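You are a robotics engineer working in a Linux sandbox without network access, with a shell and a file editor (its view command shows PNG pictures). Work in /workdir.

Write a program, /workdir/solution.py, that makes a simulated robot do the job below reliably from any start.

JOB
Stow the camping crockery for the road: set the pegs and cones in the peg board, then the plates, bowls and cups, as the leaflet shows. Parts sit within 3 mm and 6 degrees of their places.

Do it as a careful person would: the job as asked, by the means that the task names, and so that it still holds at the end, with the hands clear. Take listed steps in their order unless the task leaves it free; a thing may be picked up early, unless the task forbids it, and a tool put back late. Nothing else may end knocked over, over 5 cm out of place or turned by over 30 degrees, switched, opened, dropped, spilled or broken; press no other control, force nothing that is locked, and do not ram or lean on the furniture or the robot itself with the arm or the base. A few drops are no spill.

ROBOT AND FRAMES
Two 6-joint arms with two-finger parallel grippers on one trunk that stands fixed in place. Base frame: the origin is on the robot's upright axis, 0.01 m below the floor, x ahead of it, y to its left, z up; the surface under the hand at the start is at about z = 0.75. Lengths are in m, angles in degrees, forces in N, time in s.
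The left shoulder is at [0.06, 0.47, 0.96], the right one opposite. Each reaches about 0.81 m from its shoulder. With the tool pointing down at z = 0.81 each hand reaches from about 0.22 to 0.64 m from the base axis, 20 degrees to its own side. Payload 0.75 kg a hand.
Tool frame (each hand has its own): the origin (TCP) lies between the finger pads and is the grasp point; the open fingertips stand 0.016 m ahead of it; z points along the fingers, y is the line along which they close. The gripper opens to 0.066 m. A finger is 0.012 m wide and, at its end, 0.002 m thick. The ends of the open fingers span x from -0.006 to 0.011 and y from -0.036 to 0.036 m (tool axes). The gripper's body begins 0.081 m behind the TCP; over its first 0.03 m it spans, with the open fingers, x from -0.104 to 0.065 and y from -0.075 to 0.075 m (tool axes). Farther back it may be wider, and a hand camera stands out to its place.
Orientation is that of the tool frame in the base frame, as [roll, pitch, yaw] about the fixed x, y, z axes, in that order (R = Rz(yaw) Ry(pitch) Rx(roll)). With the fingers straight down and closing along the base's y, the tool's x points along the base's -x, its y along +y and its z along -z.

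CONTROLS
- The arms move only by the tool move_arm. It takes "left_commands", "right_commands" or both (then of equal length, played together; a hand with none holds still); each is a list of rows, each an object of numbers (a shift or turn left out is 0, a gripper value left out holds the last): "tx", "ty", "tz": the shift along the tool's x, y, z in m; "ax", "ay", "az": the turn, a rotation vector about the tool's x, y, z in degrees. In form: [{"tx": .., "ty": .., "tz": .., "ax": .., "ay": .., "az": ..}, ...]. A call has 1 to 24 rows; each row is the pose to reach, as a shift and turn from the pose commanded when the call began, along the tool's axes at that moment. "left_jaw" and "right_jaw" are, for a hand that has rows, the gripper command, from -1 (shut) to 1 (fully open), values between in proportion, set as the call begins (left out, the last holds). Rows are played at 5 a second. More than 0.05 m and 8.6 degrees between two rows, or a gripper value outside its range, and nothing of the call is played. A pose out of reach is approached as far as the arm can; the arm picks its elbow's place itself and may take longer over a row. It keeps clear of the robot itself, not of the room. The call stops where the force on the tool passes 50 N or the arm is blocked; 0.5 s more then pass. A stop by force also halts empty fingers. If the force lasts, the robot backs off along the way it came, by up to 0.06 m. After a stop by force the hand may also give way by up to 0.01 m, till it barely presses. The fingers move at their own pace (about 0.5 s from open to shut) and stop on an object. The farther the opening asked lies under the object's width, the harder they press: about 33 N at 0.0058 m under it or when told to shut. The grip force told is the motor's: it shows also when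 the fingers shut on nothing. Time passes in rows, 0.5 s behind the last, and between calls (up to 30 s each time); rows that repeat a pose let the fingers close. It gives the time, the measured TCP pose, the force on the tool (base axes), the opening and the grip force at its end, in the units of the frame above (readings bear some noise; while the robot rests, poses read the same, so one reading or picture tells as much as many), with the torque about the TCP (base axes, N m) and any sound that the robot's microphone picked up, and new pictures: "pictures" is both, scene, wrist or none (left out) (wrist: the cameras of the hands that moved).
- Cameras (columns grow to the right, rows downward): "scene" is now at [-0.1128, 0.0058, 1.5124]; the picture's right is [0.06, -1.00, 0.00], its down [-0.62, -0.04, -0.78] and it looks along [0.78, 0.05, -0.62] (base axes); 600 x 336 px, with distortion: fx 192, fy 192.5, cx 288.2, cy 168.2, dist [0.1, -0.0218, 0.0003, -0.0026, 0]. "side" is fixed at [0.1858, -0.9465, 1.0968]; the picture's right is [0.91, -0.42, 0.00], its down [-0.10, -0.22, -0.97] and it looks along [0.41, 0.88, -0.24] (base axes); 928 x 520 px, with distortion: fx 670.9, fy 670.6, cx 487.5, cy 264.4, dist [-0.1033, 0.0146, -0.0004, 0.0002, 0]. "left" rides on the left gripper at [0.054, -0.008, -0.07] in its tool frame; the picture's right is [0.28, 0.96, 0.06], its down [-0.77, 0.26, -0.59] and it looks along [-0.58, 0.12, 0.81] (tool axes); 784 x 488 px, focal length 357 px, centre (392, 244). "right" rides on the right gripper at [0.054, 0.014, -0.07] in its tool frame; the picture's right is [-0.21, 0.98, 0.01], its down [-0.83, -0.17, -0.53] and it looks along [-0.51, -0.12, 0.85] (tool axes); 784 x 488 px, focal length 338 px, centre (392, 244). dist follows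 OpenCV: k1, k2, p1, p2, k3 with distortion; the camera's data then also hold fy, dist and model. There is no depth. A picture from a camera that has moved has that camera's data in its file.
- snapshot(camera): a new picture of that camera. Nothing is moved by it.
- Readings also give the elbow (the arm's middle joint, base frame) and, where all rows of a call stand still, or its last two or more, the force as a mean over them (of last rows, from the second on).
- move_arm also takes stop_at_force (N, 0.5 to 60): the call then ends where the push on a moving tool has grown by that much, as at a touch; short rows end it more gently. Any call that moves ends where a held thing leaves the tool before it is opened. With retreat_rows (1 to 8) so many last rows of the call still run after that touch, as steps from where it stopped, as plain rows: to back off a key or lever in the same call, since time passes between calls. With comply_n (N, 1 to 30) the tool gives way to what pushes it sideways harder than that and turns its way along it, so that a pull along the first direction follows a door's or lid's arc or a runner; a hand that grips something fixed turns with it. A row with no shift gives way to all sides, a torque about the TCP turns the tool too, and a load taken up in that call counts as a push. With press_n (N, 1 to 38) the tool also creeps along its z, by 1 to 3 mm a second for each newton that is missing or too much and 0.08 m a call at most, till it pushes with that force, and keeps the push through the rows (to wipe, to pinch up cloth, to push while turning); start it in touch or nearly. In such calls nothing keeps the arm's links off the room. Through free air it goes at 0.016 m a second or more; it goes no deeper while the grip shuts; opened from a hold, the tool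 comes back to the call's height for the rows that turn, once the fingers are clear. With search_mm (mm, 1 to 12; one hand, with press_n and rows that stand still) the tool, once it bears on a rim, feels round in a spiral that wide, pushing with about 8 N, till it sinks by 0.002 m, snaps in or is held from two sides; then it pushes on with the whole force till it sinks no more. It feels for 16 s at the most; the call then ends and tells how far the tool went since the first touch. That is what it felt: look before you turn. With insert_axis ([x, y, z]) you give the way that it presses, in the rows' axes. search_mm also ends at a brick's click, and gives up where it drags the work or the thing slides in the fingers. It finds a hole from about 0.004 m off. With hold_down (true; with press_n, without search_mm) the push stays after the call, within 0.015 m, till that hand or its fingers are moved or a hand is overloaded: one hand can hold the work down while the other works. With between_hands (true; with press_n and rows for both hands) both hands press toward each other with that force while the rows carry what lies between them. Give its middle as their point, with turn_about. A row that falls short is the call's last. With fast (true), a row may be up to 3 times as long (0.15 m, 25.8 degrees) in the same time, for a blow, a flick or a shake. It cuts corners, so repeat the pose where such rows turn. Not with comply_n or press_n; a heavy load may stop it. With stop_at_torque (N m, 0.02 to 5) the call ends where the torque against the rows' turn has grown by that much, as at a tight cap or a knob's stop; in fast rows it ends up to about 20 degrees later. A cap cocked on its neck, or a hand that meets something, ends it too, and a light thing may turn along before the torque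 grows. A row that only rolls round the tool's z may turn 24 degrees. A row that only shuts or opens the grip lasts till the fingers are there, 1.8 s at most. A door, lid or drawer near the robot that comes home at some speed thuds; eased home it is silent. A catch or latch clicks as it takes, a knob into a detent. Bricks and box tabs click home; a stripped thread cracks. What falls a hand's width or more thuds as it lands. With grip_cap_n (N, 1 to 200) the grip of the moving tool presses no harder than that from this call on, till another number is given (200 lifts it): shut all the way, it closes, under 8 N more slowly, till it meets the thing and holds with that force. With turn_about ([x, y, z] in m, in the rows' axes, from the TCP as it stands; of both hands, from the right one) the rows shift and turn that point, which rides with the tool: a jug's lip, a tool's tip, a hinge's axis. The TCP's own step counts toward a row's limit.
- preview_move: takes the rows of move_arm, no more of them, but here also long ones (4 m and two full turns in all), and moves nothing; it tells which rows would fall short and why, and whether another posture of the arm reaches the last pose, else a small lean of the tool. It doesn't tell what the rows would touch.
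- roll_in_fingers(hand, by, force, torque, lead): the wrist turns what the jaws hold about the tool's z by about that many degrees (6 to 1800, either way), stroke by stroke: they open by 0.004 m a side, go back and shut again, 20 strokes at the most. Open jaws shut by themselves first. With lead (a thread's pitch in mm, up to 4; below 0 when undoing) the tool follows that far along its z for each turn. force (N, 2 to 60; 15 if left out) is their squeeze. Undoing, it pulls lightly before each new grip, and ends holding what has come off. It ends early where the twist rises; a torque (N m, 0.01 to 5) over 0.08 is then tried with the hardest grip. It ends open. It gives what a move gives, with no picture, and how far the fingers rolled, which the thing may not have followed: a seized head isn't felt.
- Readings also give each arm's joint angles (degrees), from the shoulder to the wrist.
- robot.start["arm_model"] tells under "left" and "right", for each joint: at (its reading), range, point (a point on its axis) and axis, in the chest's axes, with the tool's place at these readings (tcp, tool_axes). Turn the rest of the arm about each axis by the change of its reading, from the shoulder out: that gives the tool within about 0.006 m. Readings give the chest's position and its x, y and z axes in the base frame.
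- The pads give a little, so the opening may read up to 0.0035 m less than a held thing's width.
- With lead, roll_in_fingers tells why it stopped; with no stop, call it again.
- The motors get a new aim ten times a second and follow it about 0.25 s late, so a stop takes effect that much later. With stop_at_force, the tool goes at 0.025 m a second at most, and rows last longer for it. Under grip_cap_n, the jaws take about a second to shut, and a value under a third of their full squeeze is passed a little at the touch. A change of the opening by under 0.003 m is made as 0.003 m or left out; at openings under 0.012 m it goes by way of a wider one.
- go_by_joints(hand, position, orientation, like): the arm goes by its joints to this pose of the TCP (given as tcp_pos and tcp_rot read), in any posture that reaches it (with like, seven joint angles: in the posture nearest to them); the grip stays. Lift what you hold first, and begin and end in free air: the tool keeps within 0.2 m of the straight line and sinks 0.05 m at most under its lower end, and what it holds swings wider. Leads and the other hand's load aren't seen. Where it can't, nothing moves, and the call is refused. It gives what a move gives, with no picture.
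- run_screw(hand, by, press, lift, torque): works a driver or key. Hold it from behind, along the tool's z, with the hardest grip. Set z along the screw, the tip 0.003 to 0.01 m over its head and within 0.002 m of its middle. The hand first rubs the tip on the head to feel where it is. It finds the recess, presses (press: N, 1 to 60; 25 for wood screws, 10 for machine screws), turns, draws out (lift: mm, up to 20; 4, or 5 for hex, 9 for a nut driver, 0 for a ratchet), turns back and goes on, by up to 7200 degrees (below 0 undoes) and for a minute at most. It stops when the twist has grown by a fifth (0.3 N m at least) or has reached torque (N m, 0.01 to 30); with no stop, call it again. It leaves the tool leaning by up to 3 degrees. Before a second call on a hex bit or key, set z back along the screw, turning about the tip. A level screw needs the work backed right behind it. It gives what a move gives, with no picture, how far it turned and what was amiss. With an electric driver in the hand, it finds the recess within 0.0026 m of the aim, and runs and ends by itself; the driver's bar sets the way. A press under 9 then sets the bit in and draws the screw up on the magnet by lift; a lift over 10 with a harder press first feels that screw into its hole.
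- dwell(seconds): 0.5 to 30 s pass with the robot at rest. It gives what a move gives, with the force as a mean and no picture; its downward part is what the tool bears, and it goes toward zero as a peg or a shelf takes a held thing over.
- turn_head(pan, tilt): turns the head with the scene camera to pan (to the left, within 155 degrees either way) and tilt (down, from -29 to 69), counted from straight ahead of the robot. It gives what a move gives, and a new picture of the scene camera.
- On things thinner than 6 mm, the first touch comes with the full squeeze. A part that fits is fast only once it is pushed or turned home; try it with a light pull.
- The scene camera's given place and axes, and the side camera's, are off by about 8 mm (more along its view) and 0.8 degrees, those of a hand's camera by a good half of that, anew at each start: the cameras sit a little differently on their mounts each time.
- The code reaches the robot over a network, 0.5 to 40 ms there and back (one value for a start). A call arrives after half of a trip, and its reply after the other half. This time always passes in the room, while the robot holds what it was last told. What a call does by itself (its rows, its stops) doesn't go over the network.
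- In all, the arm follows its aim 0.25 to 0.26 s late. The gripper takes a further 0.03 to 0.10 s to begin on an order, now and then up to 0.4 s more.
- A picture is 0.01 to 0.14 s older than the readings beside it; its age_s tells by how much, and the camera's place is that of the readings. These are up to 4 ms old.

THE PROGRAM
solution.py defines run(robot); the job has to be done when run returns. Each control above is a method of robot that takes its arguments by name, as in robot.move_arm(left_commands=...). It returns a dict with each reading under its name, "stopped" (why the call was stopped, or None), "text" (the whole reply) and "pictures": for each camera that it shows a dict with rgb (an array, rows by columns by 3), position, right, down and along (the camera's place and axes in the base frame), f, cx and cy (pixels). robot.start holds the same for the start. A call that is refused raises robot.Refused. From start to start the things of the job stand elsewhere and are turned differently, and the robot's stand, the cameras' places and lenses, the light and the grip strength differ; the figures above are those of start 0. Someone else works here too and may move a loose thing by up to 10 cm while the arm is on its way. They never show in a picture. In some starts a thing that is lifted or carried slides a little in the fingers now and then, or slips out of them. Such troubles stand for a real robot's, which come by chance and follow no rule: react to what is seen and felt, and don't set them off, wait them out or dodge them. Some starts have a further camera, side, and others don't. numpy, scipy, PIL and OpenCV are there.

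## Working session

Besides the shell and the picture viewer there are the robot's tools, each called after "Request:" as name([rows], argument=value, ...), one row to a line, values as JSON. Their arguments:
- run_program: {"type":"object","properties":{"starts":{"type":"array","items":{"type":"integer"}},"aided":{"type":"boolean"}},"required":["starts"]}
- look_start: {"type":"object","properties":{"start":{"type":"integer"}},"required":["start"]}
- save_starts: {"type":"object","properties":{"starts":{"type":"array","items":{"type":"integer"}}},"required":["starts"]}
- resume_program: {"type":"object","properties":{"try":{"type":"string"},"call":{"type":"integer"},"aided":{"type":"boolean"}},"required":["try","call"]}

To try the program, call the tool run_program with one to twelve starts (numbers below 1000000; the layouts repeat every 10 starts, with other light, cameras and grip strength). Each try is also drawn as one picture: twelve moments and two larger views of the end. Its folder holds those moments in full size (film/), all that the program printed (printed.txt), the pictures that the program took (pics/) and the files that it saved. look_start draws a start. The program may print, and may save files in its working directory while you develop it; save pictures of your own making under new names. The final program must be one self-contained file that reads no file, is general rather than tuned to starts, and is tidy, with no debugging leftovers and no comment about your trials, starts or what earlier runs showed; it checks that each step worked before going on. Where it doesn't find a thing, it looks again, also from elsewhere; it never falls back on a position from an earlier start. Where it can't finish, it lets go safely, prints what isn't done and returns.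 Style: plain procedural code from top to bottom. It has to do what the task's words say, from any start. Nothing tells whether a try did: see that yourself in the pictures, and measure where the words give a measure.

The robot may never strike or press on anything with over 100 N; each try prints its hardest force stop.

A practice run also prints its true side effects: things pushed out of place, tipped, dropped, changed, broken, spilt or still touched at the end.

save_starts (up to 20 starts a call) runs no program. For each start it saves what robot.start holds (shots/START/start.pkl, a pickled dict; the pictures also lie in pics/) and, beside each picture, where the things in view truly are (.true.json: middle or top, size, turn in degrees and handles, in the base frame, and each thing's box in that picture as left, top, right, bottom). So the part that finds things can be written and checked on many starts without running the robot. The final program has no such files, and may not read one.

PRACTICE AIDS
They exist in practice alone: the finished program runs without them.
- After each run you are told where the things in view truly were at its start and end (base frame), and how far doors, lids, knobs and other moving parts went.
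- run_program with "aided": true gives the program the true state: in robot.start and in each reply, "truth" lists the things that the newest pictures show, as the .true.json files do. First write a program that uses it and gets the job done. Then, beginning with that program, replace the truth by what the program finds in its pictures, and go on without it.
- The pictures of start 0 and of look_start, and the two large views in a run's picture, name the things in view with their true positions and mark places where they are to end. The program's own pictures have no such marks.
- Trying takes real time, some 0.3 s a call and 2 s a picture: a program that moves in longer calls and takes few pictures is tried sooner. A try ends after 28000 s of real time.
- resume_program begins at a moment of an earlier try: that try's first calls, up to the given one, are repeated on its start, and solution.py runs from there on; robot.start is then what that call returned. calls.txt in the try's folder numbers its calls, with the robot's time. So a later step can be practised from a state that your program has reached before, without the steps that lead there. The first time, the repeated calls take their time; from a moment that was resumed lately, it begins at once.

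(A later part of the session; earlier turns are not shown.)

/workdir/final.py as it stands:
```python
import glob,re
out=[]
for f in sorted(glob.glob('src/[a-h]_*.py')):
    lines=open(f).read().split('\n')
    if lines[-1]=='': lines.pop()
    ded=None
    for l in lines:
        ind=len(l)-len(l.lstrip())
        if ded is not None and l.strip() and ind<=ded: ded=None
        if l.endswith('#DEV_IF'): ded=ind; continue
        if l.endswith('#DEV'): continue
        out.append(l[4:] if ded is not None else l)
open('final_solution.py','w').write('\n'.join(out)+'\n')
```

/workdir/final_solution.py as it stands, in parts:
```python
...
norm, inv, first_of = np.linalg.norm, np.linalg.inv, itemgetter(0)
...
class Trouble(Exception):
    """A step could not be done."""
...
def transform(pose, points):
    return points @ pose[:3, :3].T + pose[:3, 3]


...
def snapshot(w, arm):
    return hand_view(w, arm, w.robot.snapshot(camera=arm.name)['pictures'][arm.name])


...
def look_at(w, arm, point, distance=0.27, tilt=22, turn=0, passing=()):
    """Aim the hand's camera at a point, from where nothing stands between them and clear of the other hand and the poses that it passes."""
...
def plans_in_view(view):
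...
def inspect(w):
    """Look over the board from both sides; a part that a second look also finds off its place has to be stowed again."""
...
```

```bash
cd /workdir && sed -n 900,1270p final_solution.py
```

```text
        if found.clarity > 0.02 and min(gaps, default=1) > 0.022 and not is_another(w, thing, found.pose[None])[0]:
            chosen.append(found)
    return chosen


def adopt(w, thing, found):
    thing.pose = found.pose
    if thing.kind in PINNED and thing.pose[2, 2] > 0.99:
        w.sockets.append(thing.pose[:2, 3])


# ---------------------------------------------------------------- keeping clear

def box_points(low, high, counts):
    return np.stack(np.meshgrid(*map(np.linspace, low, high, counts)), -1).reshape(-1, 3)


def hand_points(arm, gap):
    """Points over the fingers, the gripper's body and its camera, in the tool frame."""
    finger = np.concatenate([np.linspace(part[:4], part[4:], 6) for part in (FINGER_END, FINGER_ROOT[[0, 1, 2, 3, 4, 6, 5, 7]])])
    finger = np.concatenate([finger, (finger[:, ::2] + finger[:, 1::2]) / 2], 1).reshape(-1, 3)
    camera = arm.given_mount[:3, 3] + box_points([-0.006, -0.011, -0.02], [0.018, 0.011, 0.003], (3, 3, 3))
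    return np.r_[finger_points(finger, gap, 1), finger_points(finger, gap, -1), camera,
                 box_points([-0.025, -0.075, -0.1], [0.028, 0.075, -0.078], (4, 9, 2)),
                 box_points([-0.035, -0.035, -0.23], [0.035, 0.035, -0.11], (3, 3, 5)),
                 box_points([-0.106, -0.023, -0.142], [-0.05, 0.023, -0.095], (4, 3, 3))]


def distance_to(shape, pose, points):
    """How far the points lie outside a turned shape."""
    local = transform(inv(pose), points)
    section = np.stack([norm(local[..., :2], axis=-1), local[..., 2]], -1)
    corners = np.r_[[[0, 0]], shape, [[0, shape[-1, 1]]]]
    sides = np.diff(corners, axis=0)
    offsets = section[..., None, :] - corners[:-1]
    depth = (offsets * unit(sides[:, ::-1] * [1, -1])).sum(-1).max(-1)
    along = np.clip((offsets * sides).sum(-1) / (sides ** 2).sum(-1), 0, 1)
    return np.where(depth < 0, depth, norm(offsets - along[..., None] * sides, axis=-1).min(-1))


def partner(w, arm):
    return w.arms[arm is w.arms[0]]


def swept_points(arm, poses, gap, load=np.zeros((0, 3))):
    points = np.r_[hand_points(arm, gap), load]
    return np.concatenate([transform(pose, points) for pose in poses])


def gap_between(points, others):
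    return cKDTree(others).query(points, distance_upper_bound=0.06)[0].min()


def gap_to_parts(w, points, spared=()):
    low, least = points[points[:, 2] < w.board[2, 3] + 0.13], 0.03
    for thing in w.things:
        if thing.pose is not None and not thing.holder and all(thing is not each for each in spared):
            shape = profile(w, thing)
            near = low[norm(low - middle(w, thing), axis=1) < norm(shape.max(0) * [1, 0.5]) + least]
            if len(near):
                least = min(least, distance_to(shape, thing.pose, near).min())
    return least


def posture(arm, pose):
    """The joints for a pose, and how awkward they are: 0 at ease, infinite out of reach."""
    wrist = wrist_offset(arm, pose)
    if not 0.19 < norm(wrist[:2]) <= norm(wrist) < REACH:
        return None, np.inf
    azimuth, rise, bend = np.arctan2(wrist[1], wrist[0]), np.arcsin(wrist[2] / norm(wrist)), np.arccos(norm(wrist) / 0.606)
    turn = (tool_pose(wrist, azimuth, np.pi / 2 + rise - bend)[:3, :3].T @ pose[:3, :3])
    twist = np.arctan(turn[1, 2] * turn[0, 2] / (turn[0, 2] ** 2 + 1e-3 * (abs(turn[1, 2]) < 0.03) + 1e-9))
    turn = rotation(-UP * twist) @ turn
    joints = np.array([azimuth, 78.7 * DEG - rise - bend, 11.3 * DEG + 2 * bend, twist,
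                       np.arctan2(turn[0, 2], turn[2, 2]), np.arctan2(turn[1, 0], turn[1, 1])])
    joints = joints * [-arm.side, 1, 1, -arm.side, 1, -arm.side] - arm.offsets
    if (np.abs(joints - arm.limits.mean(1)) > np.diff(arm.limits)[:, 0] / 2 - 4 * DEG).any() or abs(twist) > 75 * DEG:
        return None, np.inf
    strain = max(0, norm(wrist) - 0.555) / 0.03, max(0, 0.27 - norm(wrist)) / 0.08, twist / (45 * DEG), joints[5] / (250 * DEG)
    return joints, np.square(strain).sum()


def crowding(w, arm, poses, gap, spared=()):
    """0 where the hand keeps well clear of the parts and the table at these poses, 7 where it touches."""
    points = swept_points(arm, poses, gap)
    fingertips = np.tile(hand_points(arm, gap)[:, 2] > -0.02, len(poses))
    room = min(gap_to_parts(w, points, spared), (points[:, 2] + 0.011 * fingertips - level_under(w, points)).min())
    return (max(0, 0.013 - room) / 0.005) ** 2


def cheapest(options, further_cost):
    """The (cost, option) pair that costs least once the further cost is added."""
    best = np.inf, None
    for cost, option in sorted(options, key=first_of):
        if cost < best[0]:
            best = min(best, (cost + further_cost(option), option), key=first_of)
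    return best


def load_points(w, arm):
    if not arm.held:
        return np.zeros((0, 3))
    shape = profile(w, arm.held)
    underside = [[HOLE_RADIUS, -PIN * w.scale]] if arm.held.kind in PINNED else np.outer([0.3, 0.65], shape[0])
    return np.r_[surface(np.array(underside), arm.grip), skin(w, arm.held, arm.grip)]


def route(w, arm, final):
    """A path to the final joints, on the lowest way that keeps clear of the parts."""
    goal, load = true_pose(arm, final), load_points(w, arm)
    for level in w.board[2, 3] + np.arange(0.05, 0.27, 0.015):
        ends = [shifted(pose, UP * max(0, level - pose[2, 3])) for pose in (arm.pose, goal)]
        first, last = (joints_for(arm, within_reach(arm, end), near) for end, near in zip(ends, (arm.joints, final)))
        count = int(norm(pose_error(*ends) / np.repeat([0.03, 0.11], 3))) + 2
        points = swept_points(arm, [true_pose(arm, joints) for joints in np.linspace(first, last, 3 * count)], arm.gap, load)
        if gap_to_parts(w, points) > 0.014 and points[:, 2].min() > w.board[2, 3] + 0.016:
            break
    across = [first + (last - first) * (1 - np.cos(angle)) / 2 for angle in np.linspace(0, np.pi, count + 1)[1:]]
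    return line_path(arm, arm.joints, ends[0]) + across + line_path(arm, last, goal)


def park(w, arm, at_most=1.0):
    """Go to the hand's resting place, or at most so far toward it."""
    rest = tool_pose([0.32, 0.47 * arm.side, 1.03], 0, 0)
    distance = norm(rest[:3, 3] - arm.pose[:3, 3])
    if distance > 0.03:
        follow(w, arm, route(w, arm, arm.joints + min(1, at_most / distance) * (posture(arm, rest)[0] - arm.joints)))


def travel(w, arm, goal, yielding=None):
    """Go to the goal; while the hands would meet, the yielding one (else the other one) first draws back."""
    other, seed = partner(w, arm), posture(arm, goal)[0]
    if seed is None:
        raise Trouble('a place is out of reach')
    for _ in range(6):
        path = route(w, arm, joints_for(arm, goal, seed))
        points = swept_points(arm, [true_pose(arm, joints) for joints in path], arm.gap, load_points(w, arm))
        if gap_between(points, swept_points(other, [other.pose], other.gap, load_points(w, other))) > 0.03:
            return follow(w, arm, path)
        park(w, yielding or other, 0.12)
    raise Trouble('the other hand is in the way')


def look_at(w, arm, point, distance=0.27, tilt=22, turn=0, passing=()):
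    """Aim the hand's camera at a point, from where nothing stands between them and clear of the other hand and the poses that it passes."""
    def hindrance(pose):
        sight = np.linspace(point, (pose @ arm.mount)[:3, 3], 50)
        gaps = [distance_to(profile(w, thing), thing.pose, sight) for thing in w.things if thing.pose is not None and not thing.holder]
        near = gap_between(swept_points(arm, [pose], OPENING), avoid) < 0.045
        return sum(3 * (gap.min() < 0.012 < gap[0]) for gap in gaps) + 50 * near + crowding(w, arm, [pose], OPENING)

    other, options = partner(w, arm), []
    avoid = swept_points(other, [other.pose, *passing], OPENING, load_points(w, other))
    for swing, lean, far in product(range(-60, 61, 12), range(-20, 50, 8), distance + np.array([0, 0.04, 0.09, 0.16])):
        pose = tool_pose(point, bearing(arm, point) + swing * DEG, lean * DEG)
        pose = shifted(pose, point - transform(pose @ arm.mount, far * unit(np.array([0, -0.2, 1]))))
        if pose[2, 3] > w.board[2, 3] + 0.1:
            options.append((((swing - turn) / 30) ** 2 + ((lean - tilt) / 20) ** 2 + (far - distance) / 0.06 + posture(arm, pose)[1], pose))
    cost, pose = cheapest(options, hindrance)
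    if cost > 50:
        return False
    if arm.gap < 0.06 and not arm.held:
        set_jaw(w, arm, OPENING, 1)
    if norm(pose_error(pose, arm.pose) * [1, 1, 1, 0.2, 0.2, 0.2]) > 0.015:
        travel(w, arm, pose, yielding=arm)
    return True


# ---------------------------------------------------------------- the leaflet and the first look

def plan_in_panel(view, corners):
    """Read a four-cornered drawing as the board from above: how sure the reading is, and each colour's hole."""
    board = np.float32([[-175, 120], [175, 120], [175, -126], [-175, -126]])
    to_picture = cv2.getPerspectiveTransform(board, corners.astype(np.float32))
    angles = np.arange(24) * np.pi / 12

    def ring(radius):
        points = (np.array(HOLES)[:, None] - [2.5, 1.5]) * PITCH / MM + radius * np.c_[np.cos(angles), np.sin(angles)]
        return np.log(sample(view.rgb, cv2.perspectiveTransform(points, to_picture)) + 12)

    wood = np.median(ring(37)[:6].reshape(-1, 3), axis=0)
    marks = {'teal': (55, [-1, 1, 0], 0.25), 'orange': (38, [1, -1, 0], 0.17), 'blue': (14, [-1, 0, 0], 0.4),
             'red': (14, [1, -1, 0], 0.33), 'yellow': (14, [1, 1, 0], 0.3)}
    plan, sureness, free = {}, 1, np.ones(len(HOLES))
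    for colour, (radius, channels, least) in marks.items():
        shares = ((ring(radius) - wood) @ channels > least).mean(1) * free
        plan[colour] = HOLES[shares.argmax()]
        sureness = min(sureness, shares.max() - np.sort(shares)[-2] * (radius < 20))
        free *= norm(np.subtract(HOLES, plan[colour]), axis=1) * PITCH / MM > 1.5 * radius
    return sureness, plan


def plans_in_view(view):
    soft = cv2.GaussianBlur(view.rgb, (0, 0), 0.8)[:, :, 1:].mean(2)
    drawn = soft < 0.72 * cv2.dilate(cv2.erode(soft, np.ones((3, 3))), np.ones((41, 41)))
    plans = []
    for contour in cv2.findContours(cv2.morphologyEx(drawn.astype(np.uint8), cv2.MORPH_OPEN, np.ones((3, 3))), cv2.RETR_LIST, cv2.CHAIN_APPROX_SIMPLE)[0]:
        hull = cv2.convexHull(contour)
        corners = cv2.approxPolyDP(hull, 0.025 * cv2.arcLength(hull, True), True)[:, 0]
        if len(corners) == 4 and 1200 < cv2.contourArea(hull) < 60000:
            rays = np.c_[(corners - view.centre) / view.f, np.ones(4)] @ view.pose[:3, :3].T
            spread = rays[:, 1:] / rays[:, :1] - np.mean(rays[:, 1:] / rays[:, :1], axis=0)
            plans.append(plan_in_panel(view, corners[np.argsort(np.arctan2(spread[:, 1], spread[:, 0]) % (2 * np.pi))]))
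    return plans


# Camera stations for the survey: x and outward y from the board's middle, z, azimuth inward, tilt, roll.
STATIONS = [(-0.16, 0.13, 1.05, 10, 0, 0), (-0.20, 0.14, 0.98, 30, 22, 0), (-0.10, 0.06, 0.90, 40, 25, 0),
            (-0.17, 0.02, 0.95, 5, 15, 0), (-0.03, 0.20, 0.98, 65, 10, 20), (-0.13, 0.27, 1.04, 15, -10, 0),
            (-0.12, 0.11, 1.00, 20, 5, -60), (0.0, 0.24, 1.04, 15, 5, 0)]


def survey(w, arm):
    """Look at the board and at this arm's side of the table from several stations, calibrating on the way."""
    views = []
    for x, y, z, azimuth, tilt, roll in STATIONS:
        position = [w.board[0, 3] + x, w.board[1, 3] + arm.side * y, z]
        move(w, arm, within_reach(arm, tool_pose(position, -arm.side * azimuth * DEG, tilt * DEG, arm.side * roll * DEG), 0.58))
        views.append(snapshot(w, arm))
        sight_board(w, arm, views[-1])
    if len(arm.sightings) < 3:
        raise Trouble('the peg board was not found')
    for _ in range(2):
        arm.finger_edges = find_finger_edges(arm, views)
        calibrate(w)
    return views


def read_leaflet(w, views):
    """Which hole each colour belongs at; the leaflet stands behind the board."""
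    for y in (0.2, -0.2, 0.05, -0.05, 0.35, -0.35, 0):
        plans = [plan for view in views for sureness, plan in plans_in_view(view) if sureness > 0.7]
        if plans:
            return max(plans, key=plans.count)
        arm = w.arms[y < 0]
        views = [snapshot(w, arm) for far in (0.3, 0.42) if look_at(w, arm, transform(w.board, np.array([0.24, y, 0.04])), far, 44)]
    raise Trouble('the leaflet could not be read')


def find_parts(w, views):
    """Find the parts on either side in that arm's views; keep those that are sure, or stand in a holder next to one that is."""
    sides = {arm.side: [view for view in views if view.arm is arm] for arm in w.arms}
    for colour in KIT:
        things, findings = [thing for thing in w.things if thing.colour == colour], []
        for side in sides:
            right, left = sorted([w.board[1, 3], 0.54 * side])
            findings += seek_standing(w, things[0], sides[side], [0.2, right], [0.85, left])
        for thing, found in zip(things, distinct(w, things[0], findings)):
            thing.pose = found.pose
    findings = [(thing, finding(w, thing, sides[nearer_arm(w, thing.pose[:3, 3]).side], thing.pose, STANDING * 3 * MM))
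                for thing in w.things if thing.pose is not None]
    for thing, found in findings:
        thing.pose = None
        if found.clarity > 0.02 and any(other.sure and norm((other.pose - found.pose)[:3, 3]) < PITCH for _, other in findings):
            adopt(w, thing, found)


def first_look(w):
    """Calibrate, find the parts and read the leaflet."""
    views = []
    park(w, w.arms[1])
    for arm in w.arms:
        views += survey(w, arm)
        park(w, arm)
    find_parts(w, anchored(w, views))
    return read_leaflet(w, views)


def make_world(robot):
    w = Record(robot=robot, arms=[make_arm(robot.start, name) for name in ('left', 'right')], scale=1.0, sockets=[], ruled_out=[],
               places=[], spare_holes=[], random=np.random.default_rng(0), board=frame([0.51, -0.01, TABLE_Z + BOARD_THICKNESS]))
    w.calibration = np.r_[w.board[:3, 3], 0, 1, np.zeros(2 * len(CALIBRATION_DOUBT))]
    w.things = [Record(kind=kind, colour=colour, pose=None, holder=None, place=None, last=None, sought=False, set_down=False)
                for colour, (kind, count) in KIT.items() for _ in range(count)]
    return w


# ---------------------------------------------------------------- looking again

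def nearer_arm(w, point):
    return w.arms[int(point[1] < 0)]


def look_round(w, arm, point, distance=0.3):
    """Views of a place from three sides, with the other hand out of the way."""
    other = partner(w, arm)
    if norm((other.pose[:3, 3] - point)[:2]) < 0.3:
        park(w, other, 0.3)
    return [snapshot(w, arm) for turn, tilt in ((-40, 25), (0, -5), (40, 25)) if look_at(w, arm, point, distance, tilt, turn)]


def find_board(w, views):
    """Find the board by its free holes, however far it has been pushed."""
    spots = np.reshape([spot for view in views for spot in on_level(view, dark_spots(view, w.board[2, 3]), w.board[2, 3])], (-1, 3))
    filled = [thing.place.hole for thing in w.things if thing.place]
    holes, best = hole_places(w.board, w.scale, [hole for hole in HOLES if hole not in filled]), (6, np.eye(4))
    for turn in range(-35, 36) if len(spots) else []:
        turning = turn_about(w.board[:3, 3], UP * turn * DEG)
        shifts = (spots[:, None] - transform(turning, holes)).reshape(-1, 3)
        votes = cKDTree(shifts).query_ball_point(shifts, 0.003, return_length=True) - norm(shifts, axis=1) / 0.025 - abs(turn) / 10
        best = max(best, (votes.max(), shifted(turning, shifts[votes.argmax()])), key=first_of)
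    if norm(transform(best[1], holes) - holes, axis=1).max() > 0.005:
        move_board(w, best[1])
    return anchored(w, views)


def check_parts(w, views):
    """Measure anew the parts that at least two of the views show well; one that isn't there is lost."""
    shifts = MM * np.array([[0, 0, 0], [0, 0, 7], [0, 0, 14], [-5, 0, 0], [5, 0, 0], [0, -5, 0], [0, 5, 0]])
    for thing in w.things:
        may_be_covered = thing.kind in DISHES and any(other.kind == thing.kind and other.pose is None for other in w.things)
        chosen = [] if thing.pose is None or thing.holder or may_be_covered else showing(w, thing, views, thing.pose)
        if len(chosen) > 1:
            close = max((fit_part(w, thing, chosen, each.pose, LOOSE / 2, (3, 2, 2)) for each in (thing, thing.place or thing)), key=itemgetter(1))
            wide = best_fit(w, thing, chosen, [shifted(thing.pose, shift) for shift in shifts], LOOSE)
            pose, share = wide if wide[1] > close[1] + 0.08 else close
            if share > 0.8:
                thing.pose = pose
            elif close[1] < 0.42:
                lose(thing)


def likely_place(w, thing):
    """Where a missing part last was, or else where its likes are."""
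    likes = [other.pose[:3, 3] for other in w.things if other.kind == thing.kind and other.pose is not None]
    return np.mean(likes or [w.board[:3, 3]], axis=0) if thing.last is None else thing.last


def closer_look(w, thing, found):
    """The finding as new pictures from near by show it, all of them or all but one that may be blocked."""
    spot = middle(w, thing, found.pose)
    views = anchored(w, look_round(w, nearer_arm(w, spot), spot, 0.22))
    starts = [found.pose, fit_part(w, thing, views, found.pose, LOOSE)[0]]
    if thing.kind == 'peg' and found.pose[2, 2] < 0.9:
        starts = [right_way_round(w, thing, views, starts[1])]
    choices = [views, *combinations(showing(w, thing, views, found.pose), 2)]
    findings = [(len(some), finding(w, thing, some, start, LOOSE)) for some, start in product(choices, starts)]
    return max(findings, key=lambda each: (each[1].sure, each[0] * each[1].clarity))[1]


def find_again(w, thing):
    """Look for a part where it is likely to be, then farther and farther off, till a closer look bears a finding out.

    Failing that, the best unsure finding gets one try.
    """
    likely, unsure = np.r_[likely_place(w, thing)[:2], w.board[2, 3]], []
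    stations = [np.array([x, y, w.board[2, 3]]) for x in (0.3, 0.5, 0.7) for y in np.arange(-0.4, 0.41, 0.2)]
    for station in sorted([likely] + stations, key=lambda each: norm(each - likely)):
        views = anchored(w, look_round(w, nearer_arm(w, station), station))
        check_parts(w, views)
        findings = seek_standing(w, thing, views, station[:2] - 0.15, station[:2] + 0.15)
        if not any(found.sure for found in distinct(w, thing, findings)):
            findings += seek_fallen(w, thing, views, station, 0.15)
        for found in (distinct(w, thing, [found for found in findings if found.sure]) or distinct(w, thing, findings, unsure))[:2]:
            found = closer_look(w, thing, found)
            if found.sure and distinct(w, thing, [found]):
                return adopt(w, thing, found)
            unsure.append(found)
    thing.sought = True
    for found in distinct(w, thing, unsure)[:1]:
        adopt(w, thing, found)
        w.ruled_out.append(Record(**vars(thing)))


# ---------------------------------------------------------------- choosing grips

PAD = np.array([0.0035, 0, 0.006])
TIP = np.array([0.0035, 0, 0.0163])
JAW_OPENING = {'peg': 0.028, 'cone': OPENING, 'plate': 0.018, 'bowl': 0.02, 'cup': OPENING}
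SQUEEZE = {'peg': 200, 'cone': 200, 'plate': 200, 'bowl': 200, 'cup': 16}
BACK_OFF = frame([0, 0, -0.045])
```

```bash
cd /workdir && ls runs/031_start42 | head; grep -E "^  at|REST|CARRY" runs/031_start42/out.txt | tail -16; tail -30 runs/031_start42/out.txt
```

```text
calls.txt
film
film.png
log.pkl
m0063_r.jpg
m0074_l.jpg
m0074_r.jpg
m0082_l.jpg
m0082_r.jpg
m0087_l.jpg
  REST orange [0.1 0.2 0.4] lean 0.1 board [-1.8  0.6  0.7]
CARRY 593 red (1, 0) right direct cost 0.1 from [ 495.  -374.2  739.2] tilt 24 cpu 0.0
  at [ 0.7 -0.7 60.3] lean 0.8 [-inf]
  at [-0.3  1.   0.7] lean 0.2 [-inf]
  at [0.8 0.6 0.5] lean 0.5 [-inf]
  at [ 0.4 -0.5  0.5] lean 0.5 [-inf]
  REST red [ 0.1 -0.5  0.5] lean 0.3 board [-2.4 -0.5  0.6]
CARRY 628 yellow (3, 0) right direct cost 0.0 from [ 591.3 -406.6  739.4] tilt 18 cpu 0.0
  at [-1.3 -0.3 58.6] lean 1.0 [-inf]
  at [ 0.3 -0.3  1.1] lean 0.7 [-inf]
  REST yellow [0.7 0.  0.5] lean 0.2 board [-1.9  0.2  0.5]
CARRY 650 blue (5, 0) right direct cost 0.0 from [ 403.4 -369.5  739.5] tilt 18 cpu 0.0
  at [-0.5 -0.4 60.5] lean 0.6 [-inf]
  at [-0.5  1.2  1.5] lean 1.0 [-inf]
  at [0.3 0.  1.3] lean 0.6 [-inf]
  REST blue [ 0.9 -0.1  0.7] lean 0.4 board [-1.   0.5  0.5]
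  held 665 [-0.   0.3 -0.1 -0.8  1.   0.2] 0.88 0.63 2+4[ 0.2 -0.4  0.2] 0+3[-0.1  0.4 -0. ] [54.9]
  at [-0.5  1.2  1.5] lean 1.0 [-inf]
   settle [ 0.2  1.1 -1.6]
   settle [ 0.1 -0.7 -0.2]
   down [-1.] [0.9 0.2] [1.3] [ 0.7 -0.4  6.7]
  held 669 [-0.3  0.3  0.1  0.   0.9 -0.1] 0.84 0.61 2+4[ 0.5 -0.4  0.2] 0+4[-0.4  0.1 -0.2] [54.9]
  at [0.3 0.  1.3] lean 0.6 [-inf]
  put 675 1.00 0.82 2+4[ 0.4 -0.4  0. ] 3+6[0.2 0.6 0.1]
  REST blue [ 0.9 -0.1  0.7] lean 0.4 board [-1.   0.5  0.5]
CHECKPOINT 675 end
  board 681 10 6 [0. 0. 0. 0. 0. 0.]
  check teal (1, 2) 3 [ 1.2 -0.3  0.6] lean 0.9 0.95 0.90
  check orange (4, 2) 2 [0.1 0.7 0.3] lean 0.1 0.99 0.99
  check red (1, 0) 3 [ 0.1 -0.   0.4] lean 0.3 0.99 0.99
  check white (3, 2) 2 [ 0.  -0.2  0.2] lean 0.2 0.92 0.92
  check white (4, 1) 3 [ 0.1 -0.   0.1] lean 0.3 0.96 0.96
  check white (0, 1) 2 [-0.3  0.2  0.2] lean 0.2 0.97 0.98
  check white (2, 1) 3 [-0.1 -0.1  0.1] lean 0.1 0.95 0.95
  check white (2, 3) 3 [-0.3  0.   0.1] lean 0.4 0.67 0.67
  board 688 13 7.995630317248891 [ 0.  -0.1  0.   0.   0.   0. ]
  check orange (4, 2) 3 [0.2 0.2 0.4] lean 0.1 1.00 0.99
  check yellow (3, 0) 3 [ 0.7 -0.1  0.6] lean 0.4 0.99 0.99
  check blue (5, 0) 3 [0.9 0.6 0.8] lean 0.4 0.99 0.99
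  check white (3, 2) 2 [ 0.2 -0.4  0.1] lean 0.2 0.99 0.99
  check white (5, 2) 3 [-0.1  0.1  0.1] lean 0.2 1.00 1.00
  check white (4, 1) 3 [ 0.3 -0.2 -0.1] lean 0.0 0.99 0.99
  check white (0, 1) 2 [-0.3 -0.4  0.7] lean 0.7 0.83 0.83
  check white (2, 1) 3 [-0.1 -0.1  0. ] lean 0.2 0.98 0.98
  check white (2, 3) 3 [ 0.2 -0.4  0.1] lean 0.3 0.95 0.95
Everything is stowed.
```

```bash
cd /workdir && cat > an36.py <<'E'
import glob,re,sys,numpy as np,collections
np.set_printoptions(precision=2,suppress=True,linewidth=200)
num=lambda s:[float(x) for x in re.findall(r'-?\d+\.?\d*',s)]
K={'red':'cup','blue':'cup','yellow':'cup'}
A=collections.defaultdict(list); F=collections.defaultdict(list)
for f in sorted(sum((glob.glob('runs/%s*/out.txt'%a) for a in sys.argv[1:]),[])):
    L=open(f).read().split('\n')
    for l in L:
        if l.startswith('CARRY'): arm='left' if ' left ' in l else 'right'
        if l.startswith('  at '): at=num(l)[:3]
        if l.startswith('  REST'): c=l.split()[1]; A[K.get(c,c)].append(at+num(l)[:3]+[arm=='left'])
    if 'Everything' not in ''.join(L[-3:]): continue
    i=max(i for i,l in enumerate(L) if l.endswith(' end'))
    G=collections.defaultdict(list)
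    for l in L[i:]:
        if l.startswith('  check'):
            c=l.split()[1]; v=num(l)
            if len(v)==9 and v[7]>0.8: G[c,v[0],v[1]].append(v[3:7])
    for (c,_,_),v in G.items(): F[K.get(c,c)].append(np.mean(v,0))
for k,v in A.items():
    v=np.array(v); d=v[:,3:5]-v[:,:2]
    print(k,len(v),'at',v[:,:3].mean(0),v[:,:3].std(0),'release shift',d.mean(0),d.std(0))
    if F[k]:
        f=np.array(F[k]); r=np.linalg.norm(f[:,:2],axis=1)
        print('   final',len(f),f.mean(0),'worst',np.sort(r)[-6:],'z',np.sort(f[:,2])[-3:],'lean',f[:,3].max())
v=np.array(A['cup']); print(np.c_[v[:,2],v[:,3:5]-v[:,:2],v[:,6]][np.argsort(v[:,2])].T)
E
python3 an36.py 026 031
```

```text
white 162 at [ 0.22 -0.14  0.1 ] [0.28 0.29 0.39] release shift [0.04 0.01] [0.28 0.24]
   final 90 [ 0.08 -0.05  0.11  0.27] worst [0.51 0.53 0.55 0.57 0.85 1.04] z [0.5  0.55 0.7 ] lean 0.9
grey 45 at [0.07 0.29 0.28] [0.43 0.28 0.32] release shift [ 0.2  -0.04] [0.37 0.22]
teal 37 at [-0.06 -0.03  4.36] [0.39 0.41 4.39] release shift [ 0.51 -0.49] [1.05 0.86]
   final 15 [-0.03 -0.19 -0.23  0.4 ] worst [0.85 0.85 1.14 1.24 1.54 1.64] z [0.3  0.6  0.75] lean 1.05
orange 32 at [-0.13  0.11  3.2 ] [0.49 0.38 2.45] release shift [0.3  0.03] [0.85 0.47]
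   final 15 [-0.14  0.17 -0.25  0.16] worst [0.86 0.92 0.92 1.24 1.52 1.62] z [0.1  0.3  0.35] lean 0.35
cup 53 at [0.09 0.12 0.96] [0.42 0.44 0.26] release shift [0.79 0.29] [0.68 0.7 ]
   final 45 [0.53 0.4  0.54 0.28] worst [1.63 1.64 1.7  1.87 2.02 2.11] z [0.9  1.   1.25] lean 0.6
[[ 0.5  0.5  0.5  0.5  0.6  0.6  0.6  0.6  0.7  0.7  0.8  0.8  0.8  0.8  0.8  0.8  0.8  0.8  0.8  0.9  0.9  0.9  0.9  0.9  0.9  0.9  0.9  1.   1.   1.   1.   1.   1.   1.   1.   1.1  1.1  1.1  1.1
   1.1  1.2  1.2  1.2  1.2  1.2  1.2  1.3  1.3  1.3  1.3  1.5  1.5  1.6]
 [ 0.   1.1 -0.3  0.6 -0.5  0.6  1.   0.   0.7  1.5  0.6  2.1  0.6  0.1  0.7  1.   1.5  1.2  0.6  0.4  1.3  0.4  0.5  0.3  0.2  0.3  0.4  1.3  1.5 -0.2  1.  -0.3  0.8  2.   0.4 -0.3  0.2  0.6  0.4
   0.8  1.   2.6  0.6  1.8  0.2  1.8  1.   0.6  2.1  1.1  1.5  1.1  1.3]
 [-0.1  0.3  0.  -0.8 -1.3 -0.3  2.3  0.1  0.6  1.3  0.   0.7  0.3  0.   0.1  0.1  0.8  0.5 -0.3  1.1  0.6 -0.1 -0.2  0.2 -0.1  0.1  0.2  0.   2.3  0.3  0.2  1.3  0.   1.2  0.2 -1.5  0.9 -0.2  0.3
   0.5  0.6  0.9  0.2  0.7  0.7 -0.5  0.9 -0.1 -0.1  0.5  0.1 -0.9  1. ]
 [ 0.   0.   0.   1.   1.   0.   0.   0.   0.   0.   0.   0.   0.   0.   0.   0.   0.   0.   0.   0.   0.   0.   1.   0.   0.   0.   0.   0.   0.   0.   0.   0.   0.   0.   0.   0.   0.   0.   0.
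   0.   0.   0.   0.   0.   0.   0.   0.   0.   0.   0.   0.   0.   0. ]]
```

```bash
cd /workdir && cat src/devlog.py src/drops.py resume.sh && cat > src/x_leaf.py <<'E'


_read_leaflet = read_leaflet
def read_leaflet(w, views):
    print('first', _read_leaflet(w, views))
    for y in (0.2, -0.2, 0.05, -0.05, 0.35, -0.35):
        arm = w.arms[y < 0]
        vs = [snapshot(w, arm) for far in (0.3, 0.42) if look_at(w, arm, transform(w.board, np.array([0.24, y, 0.04])), far, 44)]
        print('y', y, len(vs), [('%.2f' % s, list(p.values())) for v in vs for s, p in plans_in_view(v) if s > 0.7])
    raise Trouble('test over')
E
./build.sh src/x_leaf.py
```

```text
# ---- development wrapper (not part of the final program)
import pickle as _pk, time as _tm
_run = run
class _Log:
    def __init__(s, robot):
        s.r = robot; s.Refused = robot.Refused; s.start = robot.start; s.f = open('log.pkl', 'wb'); s.n = globals().get('FIRST', 0)
        s.save('start', {}, robot.start)
    def save(s, name, k, r):
        d = dict(r); d['pictures'] = {c: {a: (b if a != 'rgb' else int(b[::7, ::7].sum())) for a, b in p.items()} for c, p in r.get('pictures', {}).items()}
        _pk.dump((name, k, d), s.f); s.f.flush()
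    def __getattr__(s, name):
        def call(**k):
            try:
                r = getattr(s.r, name)(**k)
            except s.Refused as e:
                _pk.dump((name, k, {'refused': str(e), 'pictures': {}}), s.f); s.n += 1; print('REFUSED', e); raise
            s.n += 1; s.save(name, k, r); return r
        return call
def checkpoint(w, note=''):
    import copy, zlib
    class P(_pk.Pickler):
        def persistent_id(s, o):
            return 1 if o is w.robot or isinstance(o, np.ndarray) and o.size > 5000 else None
    with open('state_%d.pkl' % LOG.n, 'wb') as f: P(f).dump(w)
    print('CHECKPOINT', LOG.n, note)
def restored(robot):
    import base64, io, zlib
    class U(_pk.Unpickler):
        def persistent_load(s, i): return None
    w = U(io.BytesIO(zlib.decompress(base64.b64decode(STATE)))).load(); w.robot = robot
    for t in w.things: t.__dict__.setdefault('set_down', bool(t.place))
    return w
_make_world = make_world
def make_world(robot): return restored(robot) if 'STATE' in globals() else _make_world(robot)
def mark(w, view, thing, pose, name=''):
    im = cv2.resize(view.rgb.astype(np.uint8)[:, :, ::-1], None, fx=2, fy=2, interpolation=cv2.INTER_CUBIC)
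    if pose is not None:
        p, px, n = outline(w, thing, view, pose[None], 60)
        for q, m in zip(px[0], n[0]):
            if norm(m) > .5 and abs(q).max() < 3000: cv2.circle(im, tuple(int(round(c)) for c in q * 2 + .5), 1, (255, 0, 255), -1)
    cv2.imwrite('m%04d_%s%s.jpg' % (LOG.n, view.arm.name[0], name), im[::-1, ::-1])
def six(v): return np.round(np.asarray(v) / [MM, MM, MM, DEG, DEG, DEG][:len(v)], 1)
def run(robot):
    global LOG
    t = _tm.time(); c = _tm.process_time()
    LOG = _Log(robot)
    import contextlib, traceback
    with open('out.txt', 'w', buffering=1) as f, contextlib.redirect_stdout(f):
        np.set_printoptions(suppress=True, precision=2, linewidth=200)
        try: _run(LOG)
        except Exception: print(traceback.format_exc())
    print(''.join(open('out.txt').readlines()[-1:])[-200:], end='')
    print('real time', round(_tm.time() - t), 'cpu', round(_tm.process_time() - c))


# ---- development: let go of parts on the way, to practise the recovery
DROPS = None
KINDS = {'peg': 8, 'cone': 3, 'plate': 2, 'bowl': 2, 'cup': 3}
_travel, _follow, _take = travel, follow, take
def take(w, carry):
    global DROPS, RNG, COUNT
    if DROPS is None:
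        RNG = np.random.default_rng(int(abs(w.calibration[5]) * 1e6)); COUNT = dict.fromkeys(PROFILES, 0)
        DROPS = {k: 1 + RNG.integers(n) for k, n in KINDS.items()}
    _take(w, carry)
    COUNT[carry.thing.kind] += 1
    carry.arm.doomed = DROPS.get(carry.thing.kind) == COUNT[carry.thing.kind]
def follow(w, arm, path, free=True):
    if arm.held and free and getattr(arm, 'doomed', False) and len(path) > 10:
        arm.doomed = False
        k = int(len(path) * RNG.uniform(0, 0.9) ** 2) + 1
        _follow(w, arm, path[:k], free)
        print('DROP', LOG.n, arm.held.kind, six(arm.held.pose[:3, 3] - w.board[:3, 3]))
        for jaw in (min(1, 2 * (arm.gap + 0.012) / OPENING - 1), -1):
            w.robot.move_arm(**{arm.name + '_commands': [{}] * 4, arm.name + '_jaw': jaw})
        send(w, arm, [arm.command])
    _follow(w, arm, path, free)
#!/bin/bash
# usage: resume.sh rundir call main.py
cd /workdir; ./build.sh $3
python3 - <<PY
import base64,zlib
open('solution.py','a').write("FIRST = $2\nSTATE = %r\n"%base64.b64encode(zlib.compress(open('$1/state_$2.pkl','rb').read())).decode())
PY
```

Request:
run_program(starts=[10,13,21,34,25,37])

```text
start 10: the program ran to its end; ended at 135 s after 62 calls; force stops 0; side effects: none; picture: runs/032_start10/film.png
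truly, at the start (base frame, m): peg board middle [0.483, -0.034, 0.761], turned -90.0 degrees; crockery peg middle [0.4, 0.235, 0.798], turned -90.0 degrees; crockery peg middle [0.4, 0.189, 0.798], turned -90.0 degrees; crockery peg middle [0.446, 0.235, 0.798], turned -90.0 degrees; crockery peg middle [0.445, 0.189, 0.798], turned -90.0 degrees; crockery peg middle [0.492, 0.235, 0.798], turned -90.0 degrees; crockery peg middle [0.491, 0.189, 0.798], turned -90.0 degrees; crockery peg middle [0.537, 0.234, 0.798], turned -90.0 degrees; crockery peg middle [0.537, 0.188, 0.798], turned -90.0 degrees; cup cone middle [0.381, -0.266, 0.782], turned -94.0 degrees; camping cup middle [0.61, -0.37, 0.787], turned -87.0 degrees; cup cone middle [0.458, -0.271, 0.782], turned -94.0 degrees; camping cup middle [0.512, -0.363, 0.787], turned -95.0 degrees; cup cone middle [0.534, -0.277, 0.782], turned -94.0 degrees; camping cup middle [0.415, -0.4, 0.787], turned -59.0 degrees; camping plate middle [0.502, 0.372, 0.764], turned -92.0 degrees
truly, at the end (base frame, m): peg board middle [0.483, -0.034, 0.761], turned -90.0 degrees; crockery peg middle [0.4, 0.235, 0.798], turned -90.0 degrees; crockery peg middle [0.4, 0.189, 0.798], turned -90.0 degrees; crockery peg middle [0.446, 0.235, 0.798], turned -90.0 degrees; crockery peg middle [0.445, 0.189, 0.798], turned -90.0 degrees; crockery peg middle [0.492, 0.235, 0.798], turned -90.0 degrees; crockery peg middle [0.491, 0.189, 0.798], turned -90.0 degrees; crockery peg middle [0.537, 0.234, 0.798], turned -90.0 degrees; crockery peg middle [0.537, 0.188, 0.798], turned -90.0 degrees; cup cone middle [0.381, -0.266, 0.782], turned -94.0 degrees; camping cup middle [0.61, -0.37, 0.787], turned -87.0 degrees; cup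 cone middle [0.458, -0.271, 0.782], turned -94.0 degrees; camping cup middle [0.512, -0.363, 0.787], turned -95.0 degrees; cup cone middle [0.534, -0.277, 0.782], turned -94.0 degrees; camping cup middle [0.415, -0.4, 0.787], turned -59.0 degrees; camping plate middle [0.502, 0.372, 0.764], turned -92.0 degrees
Not stowed: everything.
real time 148 cpu 33

start 13: the program ran to its end; ended at 135 s after 61 calls; force stops 0; side effects: none; picture: runs/032_start13/film.png
truly, at the start (base frame, m): peg board middle [0.551, 0.032, 0.759], turned -89.0 degrees; crockery peg middle [0.384, 0.283, 0.792], turned -84.0 degrees; crockery peg middle [0.388, 0.241, 0.792], turned -84.0 degrees; crockery peg middle [0.425, 0.287, 0.792], turned -84.0 degrees; crockery peg middle [0.43, 0.246, 0.792], turned -84.0 degrees; crockery peg middle [0.467, 0.292, 0.792], turned -84.0 degrees; crockery peg middle [0.471, 0.25, 0.792], turned -84.0 degrees; crockery peg middle [0.508, 0.296, 0.792], turned -84.0 degrees; crockery peg middle [0.513, 0.255, 0.792], turned -84.0 degrees; cup cone middle [0.461, -0.215, 0.778], turned -84.0 degrees; camping cup middle [0.636, -0.331, 0.782], turned -85.0 degrees; cup cone middle [0.53, -0.207, 0.778], turned -84.0 degrees; camping cup middle [0.333, -0.197, 0.782], turned -113.0 degrees; cup cone middle [0.6, -0.2, 0.778], turned -84.0 degrees; camping cup middle [0.545, -0.318, 0.782], turned -99.0 degrees; camping plate middle [0.397, 0.41, 0.761], turned -102.0 degrees
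truly, at the end (base frame, m): peg board middle [0.551, 0.032, 0.759], turned -89.0 degrees; crockery peg middle [0.384, 0.283, 0.792], turned -84.0 degrees; crockery peg middle [0.388, 0.241, 0.792], turned -84.0 degrees; crockery peg middle [0.425, 0.287, 0.792], turned -84.0 degrees; crockery peg middle [0.43, 0.246, 0.792], turned -84.0 degrees; crockery peg middle [0.467, 0.292, 0.792], turned -84.0 degrees; crockery peg middle [0.471, 0.25, 0.792], turned -84.0 degrees; crockery peg middle [0.508, 0.296, 0.792], turned -84.0 degrees; crockery peg middle [0.513, 0.255, 0.792], turned -84.0 degrees; cup cone middle [0.461, -0.215, 0.778], turned -84.0 degrees; camping cup middle [0.636, -0.331, 0.782], turned -85.0 degrees; cup cone middle [0.53, -0.207, 0.778], turned -84.0 degrees; camping cup middle [0.333, -0.197, 0.782], turned -113.0 degrees; cup cone middle [0.6, -0.2, 0.778], turned -84.0 degrees; camping cup middle [0.545, -0.318, 0.782], turned -99.0 degrees; camping plate middle [0.397, 0.41, 0.761], turned -102.0 degrees
Not stowed: everything.
real time 160 cpu 33

start 21: the program ran to its end; ended at 133 s after 61 calls; force stops 0; side effects: none; picture: runs/032_start21/film.png
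truly, at the start (base frame, m): 
truly, at the end (base frame, m): 
Not stowed: everything.
real time 154 cpu 34

start 34: the program ran to its end; ended at 136 s after 61 calls; force stops 0; side effects: none; picture: runs/032_start34/film.png
truly, at the start (base frame, m): peg board middle [0.534, -0.023, 0.76], turned -100.0 degrees; crockery peg middle [0.364, 0.248, 0.793], turned -89.0 degrees; crockery peg middle [0.365, 0.206, 0.793], turned -89.0 degrees; crockery peg middle [0.406, 0.249, 0.793], turned -89.0 degrees; crockery peg middle [0.407, 0.207, 0.793], turned -89.0 degrees; crockery peg middle [0.449, 0.25, 0.793], turned -89.0 degrees; crockery peg middle [0.45, 0.207, 0.793], turned -89.0 degrees; crockery peg middle [0.491, 0.25, 0.793], turned -89.0 degrees; crockery peg middle [0.492, 0.208, 0.793], turned -89.0 degrees; cup cone middle [0.433, -0.253, 0.779], turned -89.0 degrees; camping cup middle [0.507, -0.361, 0.783], turned -99.0 degrees; cup cone middle [0.504, -0.252, 0.779], turned -89.0 degrees; camping cup middle [0.35, -0.289, 0.783], turned -124.0 degrees; cup cone middle [0.575, -0.251, 0.779], turned -89.0 degrees; camping cup middle [0.602, -0.342, 0.783], turned -94.0 degrees; camping plate middle [0.376, 0.357, 0.762], turned -98.0 degrees
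truly, at the end (base frame, m): peg board middle [0.534, -0.023, 0.76], turned -100.0 degrees; crockery peg middle [0.364, 0.248, 0.793], turned -89.0 degrees; crockery peg middle [0.365, 0.206, 0.793], turned -89.0 degrees; crockery peg middle [0.406, 0.249, 0.793], turned -89.0 degrees; crockery peg middle [0.407, 0.207, 0.793], turned -89.0 degrees; crockery peg middle [0.449, 0.25, 0.793], turned -89.0 degrees; crockery peg middle [0.45, 0.207, 0.793], turned -89.0 degrees; crockery peg middle [0.491, 0.25, 0.793], turned -89.0 degrees; crockery peg middle [0.492, 0.208, 0.793], turned -89.0 degrees; cup cone middle [0.433, -0.253, 0.779], turned -89.0 degrees; camping cup middle [0.507, -0.361, 0.783], turned -99.0 degrees; cup cone middle [0.504, -0.252, 0.779], turned -89.0 degrees; camping cup middle [0.35, -0.289, 0.783], turned -124.0 degrees; cup cone middle [0.575, -0.251, 0.779], turned -89.0 degrees; camping cup middle [0.602, -0.342, 0.783], turned -94.0 degrees; camping plate middle [0.376, 0.357, 0.762], turned -98.0 degrees
Not stowed: everything.
real time 164 cpu 34

start 25: the program ran to its end; ended at 134 s after 61 calls; force stops 0; side effects: none; picture: runs/032_start25/film.png
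truly, at the start (base frame, m): peg board middle [0.516, 0.015, 0.759], turned -87.0 degrees; crockery peg middle [0.394, 0.275, 0.797], turned -87.0 degrees; crockery peg middle [0.396, 0.228, 0.797], turned -87.0 degrees; crockery peg middle [0.441, 0.277, 0.797], turned -87.0 degrees; crockery peg middle [0.444, 0.23, 0.797], turned -87.0 degrees; crockery peg middle [0.488, 0.28, 0.797], turned -87.0 degrees; crockery peg middle [0.491, 0.233, 0.797], turned -87.0 degrees; crockery peg middle [0.535, 0.283, 0.797], turned -87.0 degrees; crockery peg middle [0.538, 0.235, 0.797], turned -87.0 degrees; cup cone middle [0.388, -0.228, 0.781], turned -86.0 degrees; camping cup middle [0.627, -0.277, 0.785], turned -87.0 degrees; cup cone middle [0.466, -0.223, 0.781], turned -86.0 degrees; camping cup middle [0.532, -0.333, 0.785], turned -79.0 degrees; cup cone middle [0.545, -0.217, 0.781], turned -86.0 degrees; camping cup middle [0.42, -0.356, 0.785], turned -62.0 degrees; camping plate middle [0.401, 0.397, 0.762], turned -91.0 degrees
truly, at the end (base frame, m): peg board middle [0.516, 0.015, 0.759], turned -87.0 degrees; crockery peg middle [0.394, 0.275, 0.797], turned -87.0 degrees; crockery peg middle [0.396, 0.228, 0.797], turned -87.0 degrees; crockery peg middle [0.441, 0.277, 0.797], turned -87.0 degrees; crockery peg middle [0.444, 0.23, 0.797], turned -87.0 degrees; crockery peg middle [0.488, 0.28, 0.797], turned -87.0 degrees; crockery peg middle [0.491, 0.233, 0.797], turned -87.0 degrees; crockery peg middle [0.535, 0.283, 0.797], turned -87.0 degrees; crockery peg middle [0.538, 0.235, 0.797], turned -87.0 degrees; cup cone middle [0.388, -0.228, 0.781], turned -86.0 degrees; camping cup middle [0.627, -0.277, 0.785], turned -87.0 degrees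; cup cone middle [0.466, -0.223, 0.781], turned -86.0 degrees; camping cup middle [0.532, -0.333, 0.785], turned -79.0 degrees; cup cone middle [0.545, -0.217, 0.781], turned -86.0 degrees; camping cup middle [0.42, -0.356, 0.785], turned -62.0 degrees; camping plate middle [0.401, 0.397, 0.762], turned -91.0 degrees
Not stowed: everything.
real time 157 cpu 33

start 37: the program ran to its end; ended at 133 s after 61 calls; force stops 0; side effects: none; picture: runs/032_start37/film.png
truly, at the start (base frame, m): 
truly, at the end (base frame, m): 
Not stowed: everything.
real time 149 cpu 33
```

```bash
cd /workdir && for s in 10 13 21 34 25 37; do echo == $s; grep -E "^first|^y |Stopped|Trace" runs/032_start$s/out.txt | tr -d "'" | sed 's/, /,/g' | cut -c1-170; done; cp final_solution.py solution.py
```

```text
== 10
first {teal: (1,2),orange: (4,2),blue: (5,0),red: (3,0),yellow: (1,0)}
y 0.2 2 []
y -0.2 2 [(1.00,[(1,2),(4,2),(5,0),(3,0),(1,0)]),(1.00,[(1,2),(4,2),(5,0),(3,0),(1,0)])]
y 0.05 2 [(1.00,[(1,2),(4,2),(5,0),(3,0),(1,0)])]
y -0.05 2 [(1.00,[(1,2),(4,2),(5,0),(3,0),(1,0)])]
y 0.35 2 []
y -0.35 2 []
Stopped: test over.
== 13
first {teal: (1,2),orange: (4,2),blue: (3,0),red: (5,0),yellow: (1,0)}
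y 0.2 2 [(1.00,[(1,2),(4,2),(3,0),(5,0),(1,0)])]
y -0.2 2 [(1.00,[(1,2),(4,2),(3,0),(5,0),(1,0)]),(1.00,[(1,2),(4,2),(3,0),(5,0),(1,0)])]
y 0.05 2 []
y -0.05 2 [(1.00,[(1,2),(4,2),(3,0),(5,0),(1,0)]),(1.00,[(1,2),(4,2),(3,0),(5,0),(1,0)])]
y 0.35 2 []
y -0.35 2 [(1.00,[(1,2),(4,2),(3,0),(5,0),(1,0)]),(1.00,[(1,2),(4,2),(3,0),(5,0),(1,0)])]
Stopped: test over.
== 21
first {teal: (1,2),orange: (4,2),blue: (5,0),red: (3,0),yellow: (1,0)}
y 0.2 2 [(1.00,[(1,2),(4,2),(5,0),(3,0),(1,0)])]
y -0.2 2 [(1.00,[(1,2),(4,2),(5,0),(3,0),(1,0)])]
y 0.05 2 []
y -0.05 2 [(1.00,[(1,2),(4,2),(5,0),(3,0),(1,0)]),(1.00,[(1,2),(4,2),(5,0),(3,0),(1,0)])]
y 0.35 2 []
y -0.35 2 []
Stopped: test over.
== 34
first {teal: (1,2),orange: (4,2),blue: (3,0),red: (1,0),yellow: (5,0)}
y 0.2 2 []
y -0.2 2 [(1.00,[(1,2),(4,2),(3,0),(1,0),(5,0)])]
y 0.05 2 []
y -0.05 2 [(1.00,[(1,2),(4,2),(3,0),(1,0),(5,0)]),(1.00,[(1,2),(4,2),(3,0),(1,0),(5,0)])]
y 0.35 2 []
y -0.35 2 []
Stopped: test over.
== 25
first {teal: (1,2),orange: (4,2),blue: (5,0),red: (3,0),yellow: (1,0)}
y 0.2 2 [(1.00,[(1,2),(4,2),(5,0),(3,0),(1,0)])]
y -0.2 2 [(1.00,[(1,2),(4,2),(5,0),(3,0),(1,0)])]
y 0.05 2 []
y -0.05 2 [(1.00,[(1,2),(4,2),(5,0),(3,0),(1,0)]),(1.00,[(1,2),(4,2),(5,0),(3,0),(1,0)])]
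y 0.35 2 []
y -0.35 2 []
Stopped: test over.
== 37
first {teal: (1,2),orange: (4,2),blue: (3,0),red: (1,0),yellow: (5,0)}
y 0.2 2 []
y -0.2 2 []
y 0.05 2 [(1.00,[(1,2),(4,2),(3,0),(1,0),(5,0)])]
y -0.05 2 [(1.00,[(1,2),(4,2),(3,0),(1,0),(5,0)])]
y 0.35 2 []
y -0.35 2 []
Stopped: test over.
```

```bash
cd /workdir && python3 - <<'E'
from ed import sub
import inspect,ed
print(inspect.getsource(ed))
E
grep -n "0.51, -0.01" src/*.py; sed -i 's/frame(\[0.51, -0.01, TABLE_Z/frame([0.5, 0, TABLE_Z/' src/f_survey.py; grep -n "frame(\[0.5, 0" src/*.py
cat > unused.py <<'E'
import ast,collections,sys
t=ast.parse(open('final_solution.py').read())
loads=collections.Counter(n.id for n in ast.walk(t) if isinstance(n,ast.Name) and isinstance(n.ctx,ast.Load))
top=set()
for n in t.body:
    if isinstance(n,(ast.FunctionDef,ast.ClassDef)): top.add(n.name)
    if isinstance(n,ast.Assign): top|={m.id for x in n.targets for m in ast.walk(x) if isinstance(m,ast.Name)}
    if isinstance(n,(ast.Import,ast.ImportFrom)): top|={a.asname or a.name for a in n.names}
print('unused top',[n for n in top if not loads[n]])
import builtins
for f in [n for n in t.body if isinstance(n,ast.FunctionDef)]:
    st={n.id for n in ast.walk(f) if isinstance(n,ast.Name) and isinstance(n.ctx,ast.Store)}|{n.arg for n in ast.walk(f) if isinstance(n,ast.arg)}|{n.name for n in ast.walk(f) if isinstance(n,(ast.FunctionDef,ast.ExceptHandler)) and n is not f and n.name}
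    ld={n.id for n in ast.walk(f) if isinstance(n,ast.Name) and isinstance(n.ctx,ast.Load)}
    if st-ld-{'_'}: print(f.name,'unused',st-ld-{'_'})
    if ld-st-top-set(dir(builtins)): print(f.name,'UNDEFINED',ld-st-top-set(dir(builtins)))
al={n.attr for n in ast.walk(t) if isinstance(n,ast.Attribute) and isinstance(n.ctx,ast.Load)}
ast_={n.attr for n in ast.walk(t) if isinstance(n,ast.Attribute) and isinstance(n.ctx,ast.Store)}|{k.arg for n in ast.walk(t) if isinstance(n,ast.Call) and getattr(n.func,'id','')=='Record' for k in n.keywords}
print('attrs never read',ast_-al)
print('longest line',max(len(l) for l in open('final_solution.py')))
E
python3 final.py; python3 unused.py; grep -n "print(" final_solution.py; ./build.sh src/drops.py
```

```text
def sub(f,a,b):
    s=open(f).read(); assert s.count(a)==1,(f,a,s.count(a)); open(f,'w').write(s.replace(a,b))
def cut(f,a,b,new):
    s=open(f).read(); i=s.index(a); j=s.index(b,i) if b else len(s); open(f,'w').write(s[:i]+new+s[j:])

src/f_survey.py:105:               places=[], spare_holes=[], random=np.random.default_rng(0), board=frame([0.51, -0.01, TABLE_Z + BOARD_THICKNESS]))
src/f_survey.py:105:               places=[], spare_holes=[], random=np.random.default_rng(0), board=frame([0.5, 0, TABLE_Z + BOARD_THICKNESS]))
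unused top ['run']
carry_out unused {'trouble'}
attrs never read {None, 'force', 'squeeze'}
longest line 155
1655:            print(f'Freeing the {arm.name} hand: {trouble}.')
1680:            print(f'Stowing {describe(place)}: {trouble}.')
1691:        print(f'Stopped: {trouble}.')
1697:            print(f'Drawing back the {arm.name} hand: {trouble}.')
1699:    print('Not stowed: ' + '; '.join(left_over) + '.' if left_over else 'Everything is stowed.')
```

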